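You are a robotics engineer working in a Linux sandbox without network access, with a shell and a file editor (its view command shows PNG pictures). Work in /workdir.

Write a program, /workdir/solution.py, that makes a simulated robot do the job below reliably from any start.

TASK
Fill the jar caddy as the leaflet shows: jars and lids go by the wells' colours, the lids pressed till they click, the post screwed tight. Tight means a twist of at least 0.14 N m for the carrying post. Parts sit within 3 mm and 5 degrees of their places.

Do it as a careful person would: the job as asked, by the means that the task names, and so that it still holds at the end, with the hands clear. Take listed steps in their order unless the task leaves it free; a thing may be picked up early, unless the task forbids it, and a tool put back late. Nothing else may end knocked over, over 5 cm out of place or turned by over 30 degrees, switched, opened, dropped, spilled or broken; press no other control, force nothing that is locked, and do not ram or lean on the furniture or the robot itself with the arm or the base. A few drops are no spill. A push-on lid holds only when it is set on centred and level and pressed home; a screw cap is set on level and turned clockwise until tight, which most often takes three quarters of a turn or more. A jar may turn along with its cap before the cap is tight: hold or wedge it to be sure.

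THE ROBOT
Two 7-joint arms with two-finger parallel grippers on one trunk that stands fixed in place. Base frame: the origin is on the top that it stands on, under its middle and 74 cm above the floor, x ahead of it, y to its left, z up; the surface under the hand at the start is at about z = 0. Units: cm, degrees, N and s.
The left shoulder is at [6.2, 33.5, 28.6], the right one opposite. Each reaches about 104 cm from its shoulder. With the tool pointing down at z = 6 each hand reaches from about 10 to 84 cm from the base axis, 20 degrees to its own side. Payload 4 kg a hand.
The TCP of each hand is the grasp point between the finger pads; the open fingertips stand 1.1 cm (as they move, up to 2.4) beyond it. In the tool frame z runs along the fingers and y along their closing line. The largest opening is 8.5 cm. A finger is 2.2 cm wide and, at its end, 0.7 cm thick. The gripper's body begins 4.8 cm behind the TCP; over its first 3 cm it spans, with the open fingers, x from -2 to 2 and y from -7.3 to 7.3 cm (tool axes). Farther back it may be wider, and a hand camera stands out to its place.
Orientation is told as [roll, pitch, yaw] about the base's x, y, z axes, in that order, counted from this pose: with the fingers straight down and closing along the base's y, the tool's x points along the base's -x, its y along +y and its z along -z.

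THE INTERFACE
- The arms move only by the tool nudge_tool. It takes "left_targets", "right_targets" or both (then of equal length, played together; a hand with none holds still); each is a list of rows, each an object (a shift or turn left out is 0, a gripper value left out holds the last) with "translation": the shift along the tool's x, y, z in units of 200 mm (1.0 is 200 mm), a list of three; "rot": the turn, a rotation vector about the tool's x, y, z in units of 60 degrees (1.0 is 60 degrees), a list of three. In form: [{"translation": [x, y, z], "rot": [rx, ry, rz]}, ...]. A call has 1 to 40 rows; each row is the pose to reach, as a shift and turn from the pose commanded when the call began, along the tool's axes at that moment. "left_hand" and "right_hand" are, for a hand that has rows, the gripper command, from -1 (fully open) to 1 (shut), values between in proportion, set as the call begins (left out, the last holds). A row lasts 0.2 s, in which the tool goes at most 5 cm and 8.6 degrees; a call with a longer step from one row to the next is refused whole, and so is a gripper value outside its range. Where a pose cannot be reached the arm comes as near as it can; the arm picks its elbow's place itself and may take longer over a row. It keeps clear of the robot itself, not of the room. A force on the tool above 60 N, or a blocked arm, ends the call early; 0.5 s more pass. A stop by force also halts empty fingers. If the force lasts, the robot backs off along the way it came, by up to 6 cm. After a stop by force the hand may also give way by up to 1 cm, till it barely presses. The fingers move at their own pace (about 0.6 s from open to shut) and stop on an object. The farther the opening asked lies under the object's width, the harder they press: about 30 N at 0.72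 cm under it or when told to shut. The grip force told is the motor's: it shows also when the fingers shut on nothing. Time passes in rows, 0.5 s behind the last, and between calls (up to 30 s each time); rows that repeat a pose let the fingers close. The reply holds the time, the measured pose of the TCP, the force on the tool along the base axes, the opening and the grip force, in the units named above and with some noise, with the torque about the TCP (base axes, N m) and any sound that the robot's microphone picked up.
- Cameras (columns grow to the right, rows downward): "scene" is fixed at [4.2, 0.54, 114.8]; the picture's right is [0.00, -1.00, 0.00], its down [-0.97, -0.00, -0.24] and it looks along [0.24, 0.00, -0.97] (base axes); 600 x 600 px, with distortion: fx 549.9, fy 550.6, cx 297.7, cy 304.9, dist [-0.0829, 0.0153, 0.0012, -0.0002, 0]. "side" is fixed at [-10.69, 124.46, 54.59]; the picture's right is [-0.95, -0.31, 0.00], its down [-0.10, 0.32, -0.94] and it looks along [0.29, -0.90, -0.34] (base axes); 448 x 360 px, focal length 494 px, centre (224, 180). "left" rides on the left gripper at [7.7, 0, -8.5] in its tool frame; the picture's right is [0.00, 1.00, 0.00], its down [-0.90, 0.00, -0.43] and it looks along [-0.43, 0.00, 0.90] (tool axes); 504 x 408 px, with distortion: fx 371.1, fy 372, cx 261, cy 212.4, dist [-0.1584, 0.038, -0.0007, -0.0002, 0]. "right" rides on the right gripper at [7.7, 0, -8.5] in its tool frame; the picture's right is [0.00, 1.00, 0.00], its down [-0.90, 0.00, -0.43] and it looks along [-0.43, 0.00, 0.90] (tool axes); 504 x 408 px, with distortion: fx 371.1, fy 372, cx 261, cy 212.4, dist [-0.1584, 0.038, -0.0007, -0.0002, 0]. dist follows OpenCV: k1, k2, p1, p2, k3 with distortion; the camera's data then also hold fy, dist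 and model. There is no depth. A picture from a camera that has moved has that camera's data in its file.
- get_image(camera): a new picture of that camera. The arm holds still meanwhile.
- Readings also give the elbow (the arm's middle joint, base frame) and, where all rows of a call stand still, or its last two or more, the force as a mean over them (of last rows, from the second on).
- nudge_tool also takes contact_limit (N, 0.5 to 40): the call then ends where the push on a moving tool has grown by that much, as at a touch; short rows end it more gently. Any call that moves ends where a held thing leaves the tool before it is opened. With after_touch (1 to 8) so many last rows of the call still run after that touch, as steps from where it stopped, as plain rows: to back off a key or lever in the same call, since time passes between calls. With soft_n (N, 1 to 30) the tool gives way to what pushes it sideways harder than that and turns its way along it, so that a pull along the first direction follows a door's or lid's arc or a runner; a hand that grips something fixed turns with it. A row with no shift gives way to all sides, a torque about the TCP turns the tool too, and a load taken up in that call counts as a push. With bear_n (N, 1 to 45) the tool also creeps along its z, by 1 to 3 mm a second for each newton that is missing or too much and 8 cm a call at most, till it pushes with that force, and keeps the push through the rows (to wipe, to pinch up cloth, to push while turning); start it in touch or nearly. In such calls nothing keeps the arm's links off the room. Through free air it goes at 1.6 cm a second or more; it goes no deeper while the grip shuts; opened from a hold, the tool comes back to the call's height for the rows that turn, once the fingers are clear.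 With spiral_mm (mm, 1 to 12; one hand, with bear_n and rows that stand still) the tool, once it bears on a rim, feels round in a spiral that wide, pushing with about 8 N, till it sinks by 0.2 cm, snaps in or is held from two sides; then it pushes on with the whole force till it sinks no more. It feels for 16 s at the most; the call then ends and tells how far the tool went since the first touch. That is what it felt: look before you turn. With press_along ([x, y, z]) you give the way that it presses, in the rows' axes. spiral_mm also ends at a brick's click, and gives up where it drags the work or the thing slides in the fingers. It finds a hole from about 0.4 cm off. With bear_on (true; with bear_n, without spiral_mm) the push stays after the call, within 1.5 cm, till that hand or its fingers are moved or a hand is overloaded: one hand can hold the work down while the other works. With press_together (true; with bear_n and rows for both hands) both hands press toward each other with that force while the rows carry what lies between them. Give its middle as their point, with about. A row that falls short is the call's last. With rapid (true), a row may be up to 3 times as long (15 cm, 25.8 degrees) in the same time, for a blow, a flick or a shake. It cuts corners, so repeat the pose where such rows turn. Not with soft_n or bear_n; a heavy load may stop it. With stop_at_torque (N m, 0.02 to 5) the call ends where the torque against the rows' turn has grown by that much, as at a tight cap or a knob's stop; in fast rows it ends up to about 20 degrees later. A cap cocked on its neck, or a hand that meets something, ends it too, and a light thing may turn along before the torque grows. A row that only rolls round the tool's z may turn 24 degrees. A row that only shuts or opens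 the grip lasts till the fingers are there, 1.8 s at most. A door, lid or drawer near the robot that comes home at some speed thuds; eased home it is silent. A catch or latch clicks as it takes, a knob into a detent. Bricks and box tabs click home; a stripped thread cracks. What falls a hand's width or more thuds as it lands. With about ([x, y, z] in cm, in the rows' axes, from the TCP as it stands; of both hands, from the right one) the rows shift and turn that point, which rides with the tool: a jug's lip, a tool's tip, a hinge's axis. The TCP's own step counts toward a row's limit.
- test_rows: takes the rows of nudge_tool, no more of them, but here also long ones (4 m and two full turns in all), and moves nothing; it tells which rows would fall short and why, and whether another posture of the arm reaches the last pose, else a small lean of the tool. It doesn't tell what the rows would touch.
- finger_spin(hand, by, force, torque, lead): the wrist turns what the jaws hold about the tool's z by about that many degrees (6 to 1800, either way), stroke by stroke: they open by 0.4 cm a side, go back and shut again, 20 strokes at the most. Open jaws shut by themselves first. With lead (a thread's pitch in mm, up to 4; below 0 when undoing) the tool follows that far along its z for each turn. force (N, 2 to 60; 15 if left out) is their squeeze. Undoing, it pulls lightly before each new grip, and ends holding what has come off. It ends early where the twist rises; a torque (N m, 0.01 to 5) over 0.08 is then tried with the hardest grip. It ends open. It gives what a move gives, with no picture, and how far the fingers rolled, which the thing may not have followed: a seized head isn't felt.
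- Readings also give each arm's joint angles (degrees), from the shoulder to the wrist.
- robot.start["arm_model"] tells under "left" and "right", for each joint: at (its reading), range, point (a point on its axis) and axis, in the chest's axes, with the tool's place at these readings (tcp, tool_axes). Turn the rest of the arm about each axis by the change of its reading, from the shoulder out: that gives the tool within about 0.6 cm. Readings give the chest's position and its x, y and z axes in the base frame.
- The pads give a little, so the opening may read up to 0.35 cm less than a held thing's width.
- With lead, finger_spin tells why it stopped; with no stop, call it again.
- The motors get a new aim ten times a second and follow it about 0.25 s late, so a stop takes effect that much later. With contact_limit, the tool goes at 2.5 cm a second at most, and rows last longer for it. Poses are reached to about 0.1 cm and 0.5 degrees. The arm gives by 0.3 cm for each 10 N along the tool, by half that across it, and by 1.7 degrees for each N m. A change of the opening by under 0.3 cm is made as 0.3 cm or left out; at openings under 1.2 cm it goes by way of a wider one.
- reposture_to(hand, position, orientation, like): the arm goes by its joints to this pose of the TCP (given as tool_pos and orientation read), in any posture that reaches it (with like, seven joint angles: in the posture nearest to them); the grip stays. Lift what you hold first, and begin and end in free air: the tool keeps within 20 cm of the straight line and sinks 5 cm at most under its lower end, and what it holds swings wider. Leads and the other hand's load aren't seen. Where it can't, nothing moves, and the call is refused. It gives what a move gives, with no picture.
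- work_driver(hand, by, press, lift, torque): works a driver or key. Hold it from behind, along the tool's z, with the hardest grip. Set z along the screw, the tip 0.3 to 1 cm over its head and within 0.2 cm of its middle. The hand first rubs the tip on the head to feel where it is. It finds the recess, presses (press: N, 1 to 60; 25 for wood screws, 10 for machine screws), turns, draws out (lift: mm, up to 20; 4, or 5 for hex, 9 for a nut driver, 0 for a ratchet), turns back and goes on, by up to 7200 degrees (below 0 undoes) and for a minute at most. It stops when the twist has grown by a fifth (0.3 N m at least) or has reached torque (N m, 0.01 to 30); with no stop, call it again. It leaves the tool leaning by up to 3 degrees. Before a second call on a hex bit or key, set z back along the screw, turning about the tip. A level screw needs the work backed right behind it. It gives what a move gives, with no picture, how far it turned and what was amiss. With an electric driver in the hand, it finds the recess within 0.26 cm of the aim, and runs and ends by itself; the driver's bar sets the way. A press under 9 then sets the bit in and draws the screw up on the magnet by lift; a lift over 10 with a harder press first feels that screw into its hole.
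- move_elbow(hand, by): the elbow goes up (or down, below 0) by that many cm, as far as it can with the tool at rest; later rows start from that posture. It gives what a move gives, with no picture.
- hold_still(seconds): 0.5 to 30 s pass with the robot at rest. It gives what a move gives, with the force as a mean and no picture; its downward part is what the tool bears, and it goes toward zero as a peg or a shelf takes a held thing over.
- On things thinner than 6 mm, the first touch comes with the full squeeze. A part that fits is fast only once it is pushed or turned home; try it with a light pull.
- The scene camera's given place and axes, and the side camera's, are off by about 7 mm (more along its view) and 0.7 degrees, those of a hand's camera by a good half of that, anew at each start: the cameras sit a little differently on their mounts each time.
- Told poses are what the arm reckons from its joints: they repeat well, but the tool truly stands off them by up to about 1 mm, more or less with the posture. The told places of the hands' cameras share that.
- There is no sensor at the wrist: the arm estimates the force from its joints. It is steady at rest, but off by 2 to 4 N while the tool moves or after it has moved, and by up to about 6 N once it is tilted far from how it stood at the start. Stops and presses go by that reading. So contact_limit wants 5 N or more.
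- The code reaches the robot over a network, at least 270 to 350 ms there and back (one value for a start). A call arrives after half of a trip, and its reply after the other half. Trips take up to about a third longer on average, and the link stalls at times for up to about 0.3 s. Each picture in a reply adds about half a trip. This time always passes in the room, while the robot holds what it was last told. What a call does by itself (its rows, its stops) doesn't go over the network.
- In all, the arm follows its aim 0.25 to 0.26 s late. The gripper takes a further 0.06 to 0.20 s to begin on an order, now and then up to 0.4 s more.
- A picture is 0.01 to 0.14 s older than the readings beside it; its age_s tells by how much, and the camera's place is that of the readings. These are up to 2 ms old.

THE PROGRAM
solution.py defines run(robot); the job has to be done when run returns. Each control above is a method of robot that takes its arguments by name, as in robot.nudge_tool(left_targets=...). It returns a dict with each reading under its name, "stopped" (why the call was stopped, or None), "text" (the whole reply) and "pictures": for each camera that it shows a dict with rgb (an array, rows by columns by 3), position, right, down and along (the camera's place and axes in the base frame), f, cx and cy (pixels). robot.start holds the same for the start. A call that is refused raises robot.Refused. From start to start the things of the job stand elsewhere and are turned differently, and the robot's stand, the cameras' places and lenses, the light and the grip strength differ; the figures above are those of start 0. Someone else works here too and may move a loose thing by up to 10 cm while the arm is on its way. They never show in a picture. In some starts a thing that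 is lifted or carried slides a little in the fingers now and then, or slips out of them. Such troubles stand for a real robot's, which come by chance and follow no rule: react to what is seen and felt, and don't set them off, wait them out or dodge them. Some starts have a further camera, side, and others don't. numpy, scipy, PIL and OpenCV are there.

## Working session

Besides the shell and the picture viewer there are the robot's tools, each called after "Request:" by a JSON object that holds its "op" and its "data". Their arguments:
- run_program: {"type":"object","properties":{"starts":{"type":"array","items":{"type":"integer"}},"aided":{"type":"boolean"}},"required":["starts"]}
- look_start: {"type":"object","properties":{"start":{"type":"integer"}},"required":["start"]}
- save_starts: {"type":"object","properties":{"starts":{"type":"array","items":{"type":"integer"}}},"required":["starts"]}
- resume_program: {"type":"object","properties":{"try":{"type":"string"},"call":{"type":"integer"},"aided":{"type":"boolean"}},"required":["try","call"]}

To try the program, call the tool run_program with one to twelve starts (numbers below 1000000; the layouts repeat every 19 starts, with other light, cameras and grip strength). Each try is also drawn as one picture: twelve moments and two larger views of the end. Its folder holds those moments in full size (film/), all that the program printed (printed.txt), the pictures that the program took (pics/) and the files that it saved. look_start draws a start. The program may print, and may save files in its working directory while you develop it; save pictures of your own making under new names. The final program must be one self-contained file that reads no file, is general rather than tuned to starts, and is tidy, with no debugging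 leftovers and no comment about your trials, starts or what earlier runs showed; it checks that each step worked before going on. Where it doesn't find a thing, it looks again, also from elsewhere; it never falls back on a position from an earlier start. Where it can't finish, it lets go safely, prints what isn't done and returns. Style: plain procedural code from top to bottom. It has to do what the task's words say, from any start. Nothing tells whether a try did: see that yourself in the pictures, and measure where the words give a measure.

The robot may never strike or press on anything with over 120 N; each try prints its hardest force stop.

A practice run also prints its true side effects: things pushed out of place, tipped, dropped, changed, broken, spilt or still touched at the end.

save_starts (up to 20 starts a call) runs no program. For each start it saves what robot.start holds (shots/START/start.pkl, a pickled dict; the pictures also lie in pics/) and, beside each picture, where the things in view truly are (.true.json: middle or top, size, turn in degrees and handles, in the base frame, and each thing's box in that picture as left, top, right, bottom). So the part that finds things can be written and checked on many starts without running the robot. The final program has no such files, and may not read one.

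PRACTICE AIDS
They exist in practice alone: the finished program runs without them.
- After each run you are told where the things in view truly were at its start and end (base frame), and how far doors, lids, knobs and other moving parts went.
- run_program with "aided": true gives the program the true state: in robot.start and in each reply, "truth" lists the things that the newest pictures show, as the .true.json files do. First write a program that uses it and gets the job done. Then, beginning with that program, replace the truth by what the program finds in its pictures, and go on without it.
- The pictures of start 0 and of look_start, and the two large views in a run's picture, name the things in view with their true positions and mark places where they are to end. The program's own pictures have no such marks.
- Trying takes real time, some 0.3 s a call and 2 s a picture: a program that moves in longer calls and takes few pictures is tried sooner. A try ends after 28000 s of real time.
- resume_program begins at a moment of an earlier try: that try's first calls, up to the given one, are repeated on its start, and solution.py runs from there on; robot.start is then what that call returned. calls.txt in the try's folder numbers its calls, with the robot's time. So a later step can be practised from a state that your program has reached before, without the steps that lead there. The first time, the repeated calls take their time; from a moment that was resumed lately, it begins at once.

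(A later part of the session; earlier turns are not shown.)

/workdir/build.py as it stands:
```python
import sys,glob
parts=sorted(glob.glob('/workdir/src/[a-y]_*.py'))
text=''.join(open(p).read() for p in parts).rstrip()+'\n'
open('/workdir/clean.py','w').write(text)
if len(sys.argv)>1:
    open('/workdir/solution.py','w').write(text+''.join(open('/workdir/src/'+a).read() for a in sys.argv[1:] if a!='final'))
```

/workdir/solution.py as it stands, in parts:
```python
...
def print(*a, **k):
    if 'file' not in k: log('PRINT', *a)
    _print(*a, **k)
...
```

```bash
cd /workdir && cat src/c_plan.py; cat src/z_dev.py src/z_drop.py; sed -n 390,415p runs/025_start20417/calls.txt | cut -c1-200
```

```text
# ---------------------------------------------------------------- arms and free space

def tool_pose(hand):
    readings = STATE['readings']
    turn = Rotation.from_euler('xyz', readings[f'{hand}_orientation'], degrees=True)
    return np.array(readings[f'{hand}_tool_pos'], float), turn.as_matrix() @ TOOL_DOWN


def joints_of(hand):
    return np.array(STATE['readings'][f'{hand}_joint angles']) * JOINT_SIGNS[hand]


def opening_of(hand):
    return STATE['readings'][f'{hand}_grip_width']


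def holds(hand):
    return bool(STATE['held']) and STATE['held']['hand'] == hand


def holding():
    return STATE['held']['hand'], STATE['held']['part'], STATE['held']['grip']


def tool_axes(yaw, pitch=0):
    return Rotation.from_euler('xyz', (0, pitch, yaw), degrees=True).as_matrix() @ TOOL_DOWN


def joints_for(hand, position, axes):
    """The joint angles that reach a pose with the elbow up, or None."""
    wrist = position - WRIST_TO_TCP * axes[:, 2] - SHOULDERS[hand]
    reach = np.linalg.norm(wrist)
    bend = np.arccos(np.clip((reach ** 2 - UPPER_ARM ** 2 - FOREARM ** 2) / (2 * UPPER_ARM * FOREARM), -1, 1))
    swing = np.arctan2(wrist[1], wrist[0])
    lift = np.arccos(wrist[2] / reach) - np.arctan2(FOREARM * np.sin(bend), UPPER_ARM + FOREARM * np.cos(bend))
    rest = Rotation.from_euler('ZY', (swing, lift + bend)).as_matrix().T @ (axes * [-1, -1, 1])
    sign = 1 if rest[0, 2] > -abs(rest[1, 2]) else -1
    joints = np.degrees([swing, lift, 0, bend, np.arctan2(sign * rest[1, 2], sign * rest[0, 2]),
                         sign * np.arccos(np.clip(rest[2, 2], -1, 1)),
                         np.arctan2(sign * rest[2, 1], -sign * rest[2, 0])])
    return joints if joints[3] > 20 and (abs(joints) < JOINT_LIMITS - 4).all() else None


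def arm_chain(hand, joints):
    """Elbows, wrists, TCPs and tool axes for rows of joint angles."""
    joints = np.atleast_2d(joints)
    upper = Rotation.from_euler('ZYZ', joints[:, :3], degrees=True)
    lower = upper * Rotation.from_euler('y', joints[:, 3:4], degrees=True)
    tool = lower * Rotation.from_euler('ZYZ', joints[:, 4:], degrees=True)
    elbows = SHOULDERS[hand] + UPPER_ARM * upper.as_matrix()[..., 2]
    wrists = elbows + FOREARM * lower.as_matrix()[..., 2]
    return elbows, wrists, wrists + WRIST_TO_TCP * tool.as_matrix()[..., 2], tool.as_matrix() * [-1, -1, 1]


@cache
def hand_points(opening):
    """Points that enclose the hand, its camera and the wrist, in the tool's axes."""
    body = [radius * circle(12) + [0, 0, z] for z, radius in
            ((-10, 4.2), (-12, 4.4), (-14.5, 5.2), (-18, 5.4), (-22, 5.6), (-26, 6), (-31, 6.5), (-36, 5))]
    fittings = [box_points((-5.8, -1.9, -12), (-3, 1.9, -8), 2), box_points((6.4, -1.8, -11.7), (10, 1.8, -8.1), 1.8),
                box_points((3.5, -4.9, -16.6), (8.2, 4.9, -13.3), 2.5)]
    return np.concatenate(finger_pieces(opening) + body + fittings)


def rod_distance(points, start, end, radius):
    start, way = np.array(start, float), np.subtract(end, start)
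    shares = np.clip((points - start) @ way / (way @ way), 0, 1)
    return np.linalg.norm(points - start - shares[:, None] * way, axis=1) - radius


def room_distance(points, *skipped):
    """How far points are from all that stands on the table. Heights over flat tops count more, being known well."""
    x, z = points[:, 0], points[:, 2]
    rods = [((0, 0, 0), (0, 0, 120), 5), ((4.5, 0, 0), (4.5, 0, 9), 6.5)]
    rods += [(shoulder * [1, 1, 0], shoulder, 5.5) for shoulder in SHOULDERS.values()]
    distances = [3 * z]
    if 'leaflet' in ROOM:
        behind, across, _ = to_flat(ROOM['leaflet'], points).T
        distances += [np.max([z * LEAFLET_SLOPE[0] - behind * LEAFLET_SLOPE[2], abs(across) - LEAFLET_HALF,
                              z - LEAFLET_LENGTH * LEAFLET_SLOPE[2]], axis=0) - 1.2,
                      np.maximum(ROOM['leaflet'][0] + SILL_BEHIND - x, z - SILL_TOP),
                      ROOM['leaflet'][0] + WALL_BEHIND - x,
                      np.maximum(-inside_by(ROOM['caddy'], CADDY_HALF, points), 2 * (z - CADDY_TOP))]
        distances += [np.maximum(-inside_by(mat, MAT_HALF, points) - .2, 3 * (z - MAT_TOP)) for mat in ROOM['mats']]
        rods.append((*from_flat(ROOM['caddy'], [(0, 0, 0), (0, 0, STUD_TOP - .4)]), .4))
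        rods += [(*from_flat(mat, [(*MAT_PIN, 0), (*MAT_PIN, 1.8)]), .9)
                 for mat in ROOM['mats'] if mat[1] < ROOM['caddy'][1]]
    distances += [rod_distance(points, *rod) for rod in rods]
    low, high = points.min(0) - 14, points.max(0) + 14
    for part in PARTS.values():
        near = part['foot'] is not None and (low < part['foot']).all() and (part['foot'] < high).all()
        if near and not any(part is other for other in skipped):
            distances.append(solid_distance(part, points))
    return np.min(distances, axis=0)


def arm_clearance(hand, joints, points):
    """How far an arm at these joint angles keeps from the room, and it and its hand's points from the other arm."""
    other = other_hand(hand)
    elbows, wrists = arm_chain(hand, joints)[:2]
    shares = np.linspace(0, 1, 6)[:, None, None]
    links = np.vstack([*(elbows + shares * (wrists - elbows)), *(elbows + .6 * shares * (SHOULDERS[hand] - elbows))])
    corners = [SHOULDERS[other]] + [a[0] for a in arm_chain(other, joints_of(other))[:3]]
    return min(room_distance(links).min() - 6,
               *(rod_distance(these, start, end, 7 + radius).min()
                 for these, radius in ((links, 6), (points[::5], 0)) for start, end in zip(corners, corners[1:])))


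def other_hand(hand):
    return 'left' if hand == 'right' else 'right'


def load_points():
    """Points round the held part, in the tool's axes."""
    _, part, grip = holding()
    return rim_points(part['kind'], grip['foot'], grip['axis'], 8)


def path_clearance(hand, postures):
    """The least clearance of the arm, the hand and its load as the joints go straight from posture to posture."""
    joints = np.vstack([np.linspace(a, b, 2 + int(abs(b - a)[:6].max() / 3 + abs(b - a)[6] / 12))
                        for a, b in zip(postures, postures[1:])])
    local = hand_points(round(opening_of(hand), 1))[::3]
    part = STATE['held']['part'] if holds(hand) else None
    if part:
        local = np.vstack([local, load_points()])
    positions, axes = arm_chain(hand, joints)[2:]
    points = (positions[:, None] + local @ np.swapaxes(axes, 1, 2)).reshape(-1, 3)
    return min(room_distance(points, part).min(), arm_clearance(hand, joints, points))


# ---------------------------------------------------------------- planning how to move a part

def grips_of(kind):
    """Ways to hold a part: its foot and axis in the tool's axes, with the axis leaning from the hand's by lean."""
    if kind == 'jar':
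        table = [(lean, 3.6 + .3 * (0 < lean < 140), 0, 1, 4.2) for lean in (0, 12, 22, 35, 50, 62, 90, 130, 155, 180)]
    elif kind == 'lid':
        tip = finger_tip(4.5)
        table = [(0, .45, 0, tip, 4.5)]
        table += [(lean, .55, .18 / np.sin(np.radians(lean)) - 1.1, tip, 4.5) for lean in (12, 22, 34, 46, 58)]
        table += [(180 - lean, LID_HEIGHT - station, -x, z, width) for lean, station, x, z, width in table]
        table += [(90, .8, 0, 1.4, 4.5)]
    else:
        table = [(0, 10.05, 0, .65, KNOB_WIDTH), (-45, 4.7, 0, 1.9, 1.2), (-55, 5.3, 0, 1.9, 1.2),
                 (90, 6, 0, 1.8, 1.2), (90, 3.6, 0, 1.9, 1.2), (90, 10.05, 0, 1.4, KNOB_WIDTH)]
    table += [(-lean, station, -x, z, width) for lean, station, x, z, width in table if 0 < lean < 180]
    grips = []
    for lean, station, x, z, width in table:
        axis = np.array([np.sin(np.radians(lean)), 0, -np.cos(np.radians(lean))])
        grips.append(dict(lean=lean, foot=np.array([x, 0, z]) - station * axis, axis=axis, width=width))
    if kind != 'post':   # by its two ends
        length = SHAPES[kind]['solids'][0][1]
        grips += [dict(lean=90, foot=np.array([0, -side * length / 2, finger_tip(length) + beyond]),
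                       axis=np.array([0., side, 0]), width=length) for side in (-1, 1) for beyond in (-.5, .7)]
    return grips


def holding_pose(grip, foot, axis, like):
    """The tool's pose at which a part in this grip has this foot and axis, with the tool's axes nearest to like."""
    frame = frame_about(grip['axis'], (0, 1, 0))
    axes = frame_about(axis, like @ frame[:, 0]) @ frame.T
    return foot - axes @ grip['foot'], axes


def drawn_back(position, axes):
    """The place, back along the fingers, from which the hand looks at a part and goes for it."""
    return position - axes[:, 2] * max(9, (HOVER_HEIGHT - position[2]) / max(-axes[2, 2], .75))


def raised(position):
    return position + UP * max(7, HOVER_HEIGHT - position[2])


def grip_clearance(part, grip, position, axes, opening):
    """The least clearance as the open hand comes along its fingers and the shut one goes straight up."""
    shares = np.array([0, .07, .16, .3, .5, .75, 1])[:, None, None]
    coming = hand_points(opening) @ axes.T + position + shares * (drawn_back(position, axes) - position)
    going = hand_points(grip['width']) @ axes.T + position + shares[::2] * (raised(position) - position)
    below = position + axes @ grip['foot'] - (SEATS['lid'] - SEATS['jar']) * UP
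    under = [jar for jar in PARTS.values() if jar['placed'] and np.linalg.norm(jar['foot'] - below) < 1.3]
    return room_distance(np.vstack([*coming, *going]), part, *under).min()


def best_stance(part, hand, grip, foot, axis, slacks, margin):
    """The best turn of the hand round a part at this pose, and the fingers' opening; None if there is no room."""
    stances = []
    round_it = frame_about(axis, np.cross(UP, axis) + .01 * from_flat((0, 0, ROOM['caddy'][2]), (1, 0, 0))[0])
    for axes in frame_about(np.tile(axis, (24, 1)), circle(24) @ round_it.T) @ frame_about(grip['axis'], (0, 1, 0)).T:
        position, tilt = foot - axes @ grip['foot'], angle_between(axes[:, 2], -UP)
        if tilt > 66 or any(hand == name and np.linalg.norm(position - place) < 2.5 and np.trace(axes.T @ turn) > 2.7
                            for name, place, turn in STATE['shunned']):
            continue
        joints = [joints_for(hand, place, axes) for place in (position, drawn_back(position, axes), raised(position))]
        if any(angles is None for angles in joints) or np.ptp(joints, axis=0)[4:].max() > 50:
            continue
        strain = np.maximum(abs(np.array(joints)) - JOINT_LIMITS + 14, 0).max() / 15 + max(70 - joints[0][3], 0) / 40
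        strain += max(-HANDS[hand] * position[1] - 8, 0) / 25
        cost = (tilt / 50) ** 2 + strain + abs(joints[0][6] - joints_of(hand)[6]) / 500 + 3 * axes[2, 1] ** 2
        stances.append(dict(cost=cost, position=position, axes=axes, joints=joints))
    best = None
    for stance in sorted(stances, key=lambda stance: stance['cost']):
        if best and stance['cost'] >= best['cost']:
            break
        points = hand_points(grip['width']) @ stance['axes'].T + stance['position']
        if arm_clearance(hand, stance['joints'], points) < 1:
            continue
        for slack in slacks:
            opening = round(grip['width'] + slack, 1)
            room = grip_clearance(part, grip, stance['position'], stance['axes'], opening)
            cost = stance['cost'] + 3 * max(1.05 - room, 0) + (slacks[0] - slack)
            if room > margin and (not best or cost < best['cost']):
                best = dict(stance, cost=cost, opening=opening, room=room)
            if room > 1.05 or room < -1:
                break
    return best


def seat_of(part):
    """Where a part's foot belongs in the caddy."""
    place = (0, 0) if part['kind'] == 'post' else WELLS[ROOM['wells'].index(part['colour']), :2]
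    return from_flat(ROOM['caddy'], (*place, SEATS[part['kind']]))[0]


def is_on_stud(part):
    """Whether a part is the post and stands on the stud. It may have taken the thread, so it must not be lifted."""
    return part['kind'] == 'post' and part['axis'][2] > .97 and np.linalg.norm(part['foot'] - seat_of(part)) < 1.3


def lying_axes(kind):
    """Directions in which a part may lie; the post's knob is thicker than its foot."""
    return list(unit(circle(8) + .063 * (kind == 'post') * UP))


def free_places(part, axes):
    """Poses with one of the axes in which a part can rest on level ground, away from other things, the best first."""
    spots = np.meshgrid(np.arange(16, 52, 1.5), layout_middle() + np.arange(-51, 52, 1.5), 0)
    spots = np.stack(spots, -1).reshape(-1, 3)
    spots[:, 2] = ground_height(spots)
    length = SHAPES[part['kind']]['solids'][-1][1]
    from_shoulders = np.min([np.linalg.norm((spots - shoulder)[:, :2], axis=1) for shoulder in SHOULDERS.values()], 0)
    merit = np.minimum(room_distance(spots + 3 * UP, part), 5 + length / 2) - .3 * np.maximum(29 - from_shoulders, 0)
    merit -= (.03 * np.linalg.norm(spots[:, :2] - ROOM['caddy'][:2], axis=1)
              + .02 * np.linalg.norm(spots - part['foot'], axis=1))
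    for mat in ROOM['mats']:
        merit[abs(inside_by(mat, MAT_HALF, spots)) < max(3.5, length / 2 + .5)] -= 20
    merit[spots[:, 2] > MAT_TOP] -= 20
    places = []
    for _ in range(8):
        spot = spots[merit.argmax()]
        merit[np.linalg.norm(spots - spot, axis=1) < 8] -= 3
        for axis in axes:
            foot = spot - length / 2 * axis
            places.append((foot + UP * (spot[2] - rim_points(part['kind'], foot, axis)[:, 2].min()), axis))
    return places


def plan_move(part, foot, axis, stage, margin):
    """The best move of a part from a pose, or None. Stage 0 takes it to its seat; stages 1, 2 and 3 put it in the
    open, standing, lying and upside down, at a place from which a move of the stage before can go on."""
    kind = part['kind']
    grips = [grip for grip in grips_of(kind) if abs(grip['lean']) <= (35 if kind == 'jar' else 25, 70, 180, 180)[stage]]
    places = free_places(part, ([UP], lying_axes(kind), [-UP])[stage - 1]) if stage else [(seat_of(part), UP)]
    places = [place for place in places if not stage or np.linalg.norm(place[0] - foot) > 3 or place[1] @ axis < .9]
    slacks = PICK_SLACKS if margin > 0 else TIGHT_SLACKS
    picks = [(hand, grip, best_stance(part, hand, grip, foot, axis, slacks, margin))
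             for hand in HANDS for grip in grips]
    leads_on = cache(lambda k: not stage or plan_move(part, *places[k], stage - 1, .6))
    plans = []
    for hand, grip, pick in sorted((pick for pick in picks if pick[2]), key=lambda pick: pick[2]['cost']):
        for k, place in enumerate(places):
            put = best_stance(part, hand, grip, *place, PUT_SLACKS, margin)
            if put and leads_on(k):
                plans.append(dict(hand=hand, grip=grip, pick=pick, put=put, foot=place[0], axis=place[1],
                                  final=not stage))
                break
        if len(plans) > 3:
            break
    return min(plans, key=lambda plan: plan['pick']['cost'] + plan['put']['cost'], default=None)


def next_move(part, margin, first_stage=0):
    stages = range(first_stage, 1 if is_on_stud(part) else 4)
    plans = (plan_move(part, part['foot'], part['axis'], stage, margin) for stage in stages)
    return next(filter(None, plans), None)




# ================= development logging
import pickle, time, copy, traceback
np.set_printoptions(precision=2, suppress=True, linewidth=200)
DEV = dict(log=open('log.txt', 'w'), pics=[], truth={}, calls=0)
JAR = dict(zip(COLOURS, ['chilli', 'lemon zest', 'pistachio', 'caper', 'cumin', 'salt', 'pepper', 'garlic']))
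def log(*a):
    print(f"{DEV['calls']} {STATE['readings'].get('time_s')}", *a, file=DEV['log'], flush=True)
def terr(part, foot, axis):
    t = DEV['truth'].get(JAR[part['colour']] + ' jar' if part['kind'] == 'jar' else part['name'])
    if not t or foot is None: return ''
    return f"err {foot + axis * SHAPES[part['kind']]['solids'][0][1] / 2 - t['centre']} tilt {angle_between(axis, UP):.0f}/{t['tilt']}"
def wrap(name, after, before=None):
    f = globals()[name]
    def g(*a, **k):
        b = before(*a, **k) if before else None
        r = f(*a, **k); after(r, b, *a, **k); return r
    globals()[name] = g
_command = command
def command(control, **k):
    DEV['calls'] += 1
    try: r = _command(control, **k)
    except Trouble as e:
        log('!!', control, e, STATE['readings'].get('stopped')); raise
    if control == 'get_image':
        DEV['truth'] = {t['name']: t for t in r.get('truth') or []}; h = k['camera']
        DEV['pics'].append(dict(call=DEV['calls'], hand=h, raw={a: b for a, b in r['pictures'][h].items() if a != 'rgb'}, opening=opening_of(h), pose=tool_pose(h), truth=DEV['truth'],
            PARTS=copy.deepcopy(PARTS), ROOM=copy.deepcopy(ROOM), mount=copy.deepcopy(STATE['mount']), white=dict(STATE['white']), held=copy.deepcopy(STATE['held'])))
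    elif r.get('heard') or (r.get('stopped') and 'contact_limit' not in k) or control == 'finger_spin' or 'bear_n' in k:
        h = k.get('hand') or ('left' if 'left_targets' in k else 'right')
        log('  ', control, {a: b for a, b in k.items() if 'targets' not in a and a not in ('like', 'orientation', 'position')}, r.get('heard'), r.get('stopped'), r.get(h + '_tool_pos'), r.get(h + '_contact_force'), r.get(h + '_ft_torque') if control == 'finger_spin' else '', r.get('fingers rolled', ''), *([r.get(h + '_elbow'), joints_of(h)[6], opening_of(h)] if control == 'finger_spin' else []))
    return r
_print = print
def print(*a, **k):
    if 'file' not in k: log('PRINT', *a)
    _print(*a, **k)
wrap('plan_or_make_room', lambda r, b, p: log('PLAN', r[0]['name'], r[1]['hand'], r[1]['grip']['lean'], 'final' if r[1]['final'] else f"to {r[1]['foot']} {r[1]['axis']}", 'from', r[0]['foot'], r[0]['axis'], f"room {r[1]['pick']['room']:.1f}/{r[1]['pick']['opening']} {r[1]['put']['room']:.1f}"))
wrap('track_part', lambda r, b, p, pics: log('  track', p['name'], f'{r[0]:.2f}', None if r[1] is None else r[1] - p['foot'], terr(p, r[1], r[2])))
wrap('measure_grip', lambda r, b, pic: log('  held', f"z {tool_pose(pic['hand'])[0][2]:.1f}", STATE['held']['grip']['foot'] - b['foot'], f"{angle_between(STATE['held']['grip']['axis'], b['axis']):.1f}", 'w', opening_of(pic['hand']), terr(STATE['held']['part'], STATE['held']['part']['foot'], STATE['held']['part']['axis'])), lambda pic: dict(STATE['held']['grip']))
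wrap('fit_caddy', lambda r, b, *a, **k: log('  caddy', f'{r:.2f}', ROOM['caddy'] - b, *([ROOM['caddy'], STATE['mount']] if k else [])), lambda *a, **k: ROOM['caddy'].copy())
wrap('feel_down', lambda r, b, h, *a: log('  feel', f'{r[0]:.2f}', r[1], STATE['readings'][h + '_contact_force']))
wrap('lose', lambda r, b, p: log('  LOST', p['name'], p['last']))
wrap('find_parts', lambda r, b, *a: log('  find', [(n, None if PARTS[n]['foot'] is None else PARTS[n]['foot']) for n in b if len(b) < 6 or PARTS[n]['foot'] is None]), lambda *a: [n for n, p in PARTS.items() if p['foot'] is None])
wrap('inspect_caddy', lambda r, b, parts: log('  inspected'))
_carry = carry
def carry(position, axes):
    log('  carry from', tool_pose(STATE['held']['hand'])[0]); _carry(position, axes)
_run = run
def run(robot):
    try: _run(robot)
    except Exception:
        log(traceback.format_exc()); raise
    finally:
        log('END cpu', round(time.process_time())); pickle.dump(DEV['pics'], open('pics.pkl', 'wb'))

_travel0 = travel
def travel(hand, position, axes, enough=2.5):
    try: return _travel0(hand, position, axes, enough)
    except Trouble as e:
        if 'slipped' not in str(e):
            log('TRAVEL', e, hand, 'joints', joints_of(hand), 'other', joints_of(other_hand(hand)), 'from', tool_pose(hand)[0], 'to', position, joints_for(hand, position, axes), 'w', opening_of(hand))
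            DEV['pics'][-1].setdefault('fails', []).append((hand, position, axes, {k: v for k, v in STATE['readings'].items() if k.startswith(('left', 'right'))}, copy.deepcopy(PARTS))) if DEV['pics'] else None
        raise
wrap('top_of', lambda r, b, p, pics: np.hypot(*(r - p['foot'])[:2]) > .25 and log('  TOP', p['name'], r - p['foot'], terr(p, p['foot'], p['axis'])))


# ---- test harness: lets parts fall on the way
DROP = dict(rng=None, done={}, rate=dict(jar=.25, lid=.35, post=.3))
_travel = travel
def travel(hand, position, axes, enough=2.5):
    if DROP['rng'] is None: DROP['rng'] = np.random.default_rng(int(abs(ROOM.get('caddy', [0])[0] * 1000 + sum(STATE['robot'].start['left_tool_pos']) * 100)))
    rng = DROP['rng']
    if holds(hand) and enough == 1:
        part = STATE['held']['part']; n = DROP['done'].get(part['name'], 0)
        if n < 1 and rng.random() < DROP['rate'][part['kind']]:
            DROP['done'][part['name']] = n + 1
            j0, j1 = joints_of(hand), joints_for(hand, position, axes)
            if j1 is not None:
                p, a = (v[0] for v in arm_chain(hand, j0 + rng.uniform(0, .6) * (j1 - j0))[2:])
                p2 = p + UP * rng.uniform(1, 4); a2 = a @ Rotation.from_euler('y', rng.choice([-1, 1]) * rng.uniform(0, 45), degrees=True).as_matrix()
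                j = joints_for(hand, p2, a2)
                if j is not None and path_clearance(hand, [j0, j]) > 1: p, a = p2, a2
                _travel(hand, p, a, 1); log('DROP', part['name'], part['foot'], part['axis'])
                set_fingers(hand, 8); set_fingers(hand, 0)
    return _travel(hand, position, axes, enough)
390 938.4 s reposture_to
391 938.7 s get_image
392 940.7 s nudge_tool
393 944.9 s nudge_tool
394 946.7 s nudge_tool
395 948.1 s nudge_tool
396 950.0 s nudge_tool
397 951.0 s reposture_to
398 951.3 s get_image
399 951.8 s test_rows
400 953.0 s nudge_tool
401 956.4 s nudge_tool
402 958.4 s nudge_tool
403 960.1 s nudge_tool
404 962.5 s reposture_to
405 962.8 s get_image
406 965.1 s nudge_tool
407 969.2 s nudge_tool
408 1034.3 s finger_spin
409 1099.6 s finger_spin
410 1117.6 s finger_spin
411 1119.4 s nudge_tool
412 1126.4 s reposture_to
413 1131.4 s reposture_to
414 1131.7 s get_image
415 1142.7 s reposture_to
```

```bash
cd /workdir && export OMP_NUM_THREADS=1 OPENBLAS_NUM_THREADS=1 && python late.py 025_start20417 "pass" && tail -c 400 solution.py | cut -c1-200 | tail -8; ls runs | tail -20
```

```text
IeUUpQoSwNoG05OTkr/////Sv////9LAHSUYolDDIw8Zz9jLmk/T8dfP5R0lGJo42gNaBBLAIWUaBKHlFKUKEsBSwOFlGjyiUMM4RaNPwAahz9vTnY/lHSUYnV1Lg=='))
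    PARTS.clear(); PARTS.update(d['PARTS']); ROOM.update(d['ROOM']); STATE.update(mount=d['mount'],white=d['white'])
    STATE['readings'].update(STATE['robot'].hold_still(seconds=.5))
    pass
_fill = fill_with
def fill_with(kind):
    if kind == 'post': _fill(kind)

024_start802349
024_start91234
024_start999001
025_start150006
025_start20417
025_start33333
025_start48120
025_start60
025_start61
025_start62
025_start63
025_start64
025_start65
025_start71108
025_start91234
026_start20417
027_start20417
028_start20417
029_start20417
030_start20417
```

Request:
{"op": "resume_program", "data": {"try": "025_start20417", "call": 396}}

```text
start 20417: the program ran to its end; ended at 1196 s after 61 calls; force stops 0; side effects: none; picture: runs/031_start20417/film.png
truly, at the start (base frame, cm): jar caddy middle [38.9, 7.6, 2.3], turned 69.0 degrees; caper jar middle [34.5, 49.4, 3.8], turned 42.0 degrees; pistachio jar middle [48.9, 39.6, 3.8], turned -171.0 degrees; lemon zest jar middle [23.7, 49.8, 3.8], turned -2.0 degrees; chilli jar middle [39.6, 29.4, 3.8], turned -168.0 degrees; garlic jar middle [23.9, 41.4, 3.8], turned -71.0 degrees; pepper jar middle [46.8, 31.0, 3.8], turned 7.0 degrees; salt jar middle [42.4, 39.7, 3.8], turned -150.0 degrees; cumin jar middle [19.1, 29.3, 3.0], turned -162.0 degrees; teal lid middle [39.1, -34.5, 1.6], turned -119.0 degrees; green lid middle [24.8, -35.1, 1.5], turned 135.0 degrees; yellow lid middle [49.4, -24.0, 1.6], turned 20.0 degrees; red lid middle [21.9, -9.2, 1.2], turned -106.0 degrees; purple lid middle [46.4, -16.5, 1.6], turned 75.0 degrees; black lid middle [32.1, -13.0, 1.6], turned -40.0 degrees; blue lid middle [11.8, -21.4, 0.8], turned -69.0 degrees
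truly, at the end (base frame, cm): jar caddy middle [38.9, 7.6, 2.3], turned 69.0 degrees; caper jar middle [31.7, 0.1, 4.3], turned -48.0 degrees; pistachio jar middle [34.0, 6.0, 4.3], turned 113.0 degrees; lemon zest jar middle [36.3, 12.0, 4.3], turned -138.0 degrees; chilli jar middle [38.5, 18.0, 4.3], turned 133.0 degrees; garlic jar middle [39.3, -2.8, 4.3], turned -41.0 degrees; pepper jar middle [41.7, 3.2, 4.3], turned -9.0 degrees; salt jar middle [43.9, 9.2, 4.3], turned -174.0 degrees; cumin jar middle [46.2, 15.2, 4.3], turned -72.0 degrees; teal lid middle [31.7, 0.1, 7.1], turned -43.0 degrees; green lid middle [34.0, 6.0, 7.1], turned 140.0 degrees; yellow lid middle [36.3, 12.0, 7.1], turned 20.0 degrees; red lid middle [38.5, 18.0, 7.1], turned -140.0 degrees; purple lid middle [39.3, -2.8, 7.1], turned 86.0 degrees; black lid middle [41.7, 3.2, 7.1], turned -40.0 degrees; blue lid middle [43.9, 9.2, 7.1], turned 95.0 degrees
The caddy is filled.
```

```bash
cd /workdir && cat runs/031_start20417/log.txt | cut -c1-260
```

```text
0 951.2 PLAN post right 0 final from [ 45.97 -30.69   0.8 ] [0. 0. 1.] room 6.6/5.6 4.1
4 956.0   track post 0.10 [-0.25 -0.22  0.  ] 
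4 956.0   LOST post [ 45.97 -30.69  10.8 ]
11 979.8   caddy 0.23 [0.   0.03 0.  ]
11 979.8   find [('post', array([ 43.14, -18.1 ,   0.8 ]))]
11 979.8 PLAN post right 0 final from [ 43.14 -18.1    0.8 ] [0. 0. 1.] room 9.6/5.6 4.1
14 984.8   track post 1.20 [-0.01  0.01  0.  ] 
18 992.2   carry from [ 43.13 -18.12  11.45]
21 996.2   held z 21.0 [0.08 0.   0.09] 0.4 w 3.4 
21 996.2   caddy 0.88 [0.03 0.02 0.03]
23 1003.1   feel 0.11 True [0.5, 1.8, 2.7]
24 1011.1    finger_spin {'hand': 'right', 'by': 120, 'force': 20, 'torque': 0.25, 'lead': 1.25} None None [38.88, 7.66, 14.46] [0.3, 1.1, -0.5] [-0.06, -0.01, 0.03] 120.0 [17.8, -9.19, 61.21] 103.4 5.12
26 1022.8    finger_spin {'hand': 'right', 'by': 120, 'force': 20, 'torque': 0.25, 'lead': 1.25} None None [38.94, 7.61, 14.37] [0.1, 0.4, 1.6] [-0.05, 0.0, 0.0] 120.0 [20.8, -11.81, 61.79] 68.3 5.12
28 1034.3    finger_spin {'hand': 'right', 'by': 120, 'force': 20, 'torque': 0.25, 'lead': 1.25} None None [38.89, 7.66, 14.36] [-0.9, 0.7, 1.2] [0.0, -0.26, 0.16] 120.0 [21.3, -12.3, 61.9] 61.7 5.12
30 1045.8    finger_spin {'hand': 'right', 'by': 120, 'force': 20, 'torque': 0.25, 'lead': 1.25} None None [38.93, 7.62, 14.32] [-0.8, 3.4, 0.0] [-0.47, -0.24, 0.06] 120.0 [21.51, -12.39, 61.8] 60.5 5.12
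32 1057.3    finger_spin {'hand': 'right', 'by': 120, 'force': 20, 'torque': 0.25, 'lead': 1.25} None None [38.88, 7.67, 14.3] [3.1, 1.7, 2.0] [-0.25, 0.3, 0.02] 120.0 [21.58, -12.41, 61.81] 60.2 5.12
34 1068.9    finger_spin {'hand': 'right', 'by': 120, 'force': 20, 'torque': 0.25, 'lead': 1.25} None None [38.97, 7.61, 14.26] [-0.4, 0.3, 1.0] [0.1, -0.23, 0.03] 120.0 [21.69, -12.52, 61.8] 60.1 5.12
36 1080.5    finger_spin {'hand': 'right', 'by': 120, 'force': 20, 'torque': 0.25, 'lead': 1.25} None None [38.84, 7.64, 14.25] [2.0, 2.0, 2.1] [-0.26, 0.15, -0.05] 120.0 [21.7, -12.6, 61.9] 60.2 5.16
38 1092.1    finger_spin {'hand': 'right', 'by': 120, 'force': 20, 'torque': 0.25, 'lead': 1.25} None None [38.83, 7.64, 14.27] [1.5, 0.4, 1.8] [-0.08, 0.03, 0.08] 120.0 [21.89, -12.5, 61.78] 59.8 5.12
40 1103.7    finger_spin {'hand': 'right', 'by': 120, 'force': 20, 'torque': 0.25, 'lead': 1.25} None None [38.89, 7.63, 14.18] [-0.6, 0.8, -0.3] [-0.09, -0.11, 0.15] 120.0 [21.82, -12.59, 61.81] 60.1 5.12
42 1115.2    finger_spin {'hand': 'right', 'by': 120, 'force': 20, 'torque': 0.25, 'lead': 1.25} None None [38.91, 7.63, 14.14] [0.0, 0.7, 3.6] [0.07, 0.01, 0.03] 120.0 [21.9, -12.6, 61.8] 60.1 5.16
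44 1126.7    finger_spin {'hand': 'right', 'by': 120, 'force': 20, 'torque': 0.25, 'lead': 1.25} None None [38.83, 7.66, 14.14] [1.1, -0.2, 1.5] [0.18, 0.12, 0.16] 120.0 [22.01, -12.5, 61.71] 60.2 5.12
46 1146.3    finger_spin {'hand': 'right', 'by': 120, 'force': 20, 'torque': 0.25, 'lead': 1.25} None the twist at the wrist rose to the torque asked for [38.89, 7.64, 14.13] [0.8, 0.9, -0.3] [-0.06, 0.02, 0.05] 87.0 [25.3, -15.2, 61.51] 9.3 5.16
50 1154.7   feel 0.05 True [-0.2, 1.2, 3.1]
59 1184.8   caddy 0.94 [-0.01 -0.03  0.  ]
59 1184.8   inspected
60 1195.4 PRINT The caddy is filled.
60 1195.4 END cpu 8
```

```bash
cd /workdir && export OMP_NUM_THREADS=1 OPENBLAS_NUM_THREADS=1 && tail -22 runs/025_start65/calls.txt; cat runs/025_start65/printed.txt | tail -12; python late.py 025_start65 "lose(PARTS['post'])"
```

```text
440 1058.4 s nudge_tool
441 1060.5 s nudge_tool
442 1061.9 s nudge_tool
443 1065.0 s reposture_to
444 1065.4 s get_image
445 1067.5 s nudge_tool
446 1071.9 s nudge_tool
447 1073.8 s nudge_tool
448 1075.9 s nudge_tool
449 1078.2 s nudge_tool
450 1089.5 s reposture_to
451 1089.9 s get_image
452 1090.6 s test_rows
453 1092.8 s nudge_tool
454 1096.3 s nudge_tool
455 1098.4 s nudge_tool
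456 1099.7 s nudge_tool
457 1110.3 s reposture_to
458 1110.8 s get_image
459 1112.2 s nudge_tool
460 1113.2 s reposture_to
461 1113.6 s get_image
           ~~~~~~^^^^^^^^^^^^^^^^^^^^^^^^^^^^^^
  File "solution.py", line 627, in <lambda>
    values = least_squares(lambda v: np.r_[soften(errors(v), max(.8, 6 * reach)), v], values, max_nfev=10).x
                                                  ~~~~~~^^^
  File "solution.py", line 623, in errors
    return np.concatenate([
           ~~~~~~~~~~~~~~^^
        dot(project(picture, moved(points, values)) - edge[1], edge[2]) / grain(picture, pivot)
        ^^^^^^^^^^^^^^^^^^^^^^^^^^^^^^^^^^^^^^^^^^^^^^^^^^^^^^^^^^^^^^^^^^^^^^^^^^^^^^^^^^^^^^^
        for (picture, _), points, edge in zip(views, fixed, edges)])
        ^^^^^^^^^^^^^^^^^^^^^^^^^^^^^^^^^^^^^^^^^^^^^^^^^^^^^^^^^^^^
ValueError: need at least one array to concatenate
```

Request:
{"op": "resume_program", "data": {"try": "025_start65", "call": 449}}

```text
start 65: the program ran to its end; ended at 1487 s after 112 calls; force stops 0; side effects: none; picture: runs/032_start65/film.png
truly, at the start (base frame, cm): jar caddy middle [36.4, -2.1, 2.3], turned 17.0 degrees; caper jar middle [35.8, 38.4, 3.8], turned 23.0 degrees; pistachio jar middle [46.8, 32.5, 3.8], turned -102.0 degrees; lemon zest jar middle [25.7, 34.2, 3.8], turned -145.0 degrees; chilli jar middle [38.9, 19.3, 3.8], turned -2.0 degrees; garlic jar middle [28.5, 27.5, 3.8], turned -89.0 degrees; pepper jar middle [42.1, 11.4, 2.1], turned -26.0 degrees; salt jar middle [38.8, 27.4, 3.8], turned -71.0 degrees; cumin jar middle [8.4, 16.1, 3.0], turned -16.0 degrees; teal lid middle [38.7, -42.1, 1.6], turned 150.0 degrees; green lid middle [16.1, -38.8, 0.8], turned -174.0 degrees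; yellow lid middle [48.6, -29.7, 1.6], turned 146.0 degrees; red lid middle [27.5, -19.5, 1.6], turned -161.0 degrees; purple lid middle [47.5, -18.8, 1.6], turned 114.0 degrees; black lid middle [38.7, -23.3, 1.6], turned -150.0 degrees; blue lid middle [24.6, -30.7, 1.6], turned -136.0 degrees
truly, at the end (base frame, cm): jar caddy middle [36.4, -2.1, 2.3], turned 17.0 degrees; caper jar middle [26.0, -1.0, 4.3], turned -53.0 degrees; pistachio jar middle [32.2, 0.9, 4.3], turned -177.0 degrees; lemon zest jar middle [38.3, 2.8, 4.3], turned 110.0 degrees; chilli jar middle [44.5, 4.6, 4.3], turned -17.0 degrees; garlic jar middle [28.5, -8.8, 4.3], turned -90.0 degrees; pepper jar middle [34.6, -6.9, 4.3], turned -161.0 degrees; salt jar middle [40.7, -5.1, 4.3], turned -85.0 degrees; cumin jar middle [46.8, -3.2, 4.3], turned -37.0 degrees; teal lid middle [26.0, -1.0, 7.1], turned -135.0 degrees; green lid middle [32.2, 0.9, 7.1], turned -144.0 degrees; yellow lid middle [38.3, 2.8, 7.1], turned -169.0 degrees; red lid middle [44.5, 4.6, 7.1], turned -176.0 degrees; purple lid middle [28.5, -8.8, 7.1], turned 142.0 degrees; black lid middle [34.6, -6.9, 7.1], turned -120.0 degrees; blue lid middle [40.7, -5.1, 7.1], turned -165.0 degrees
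The caddy is filled.
```

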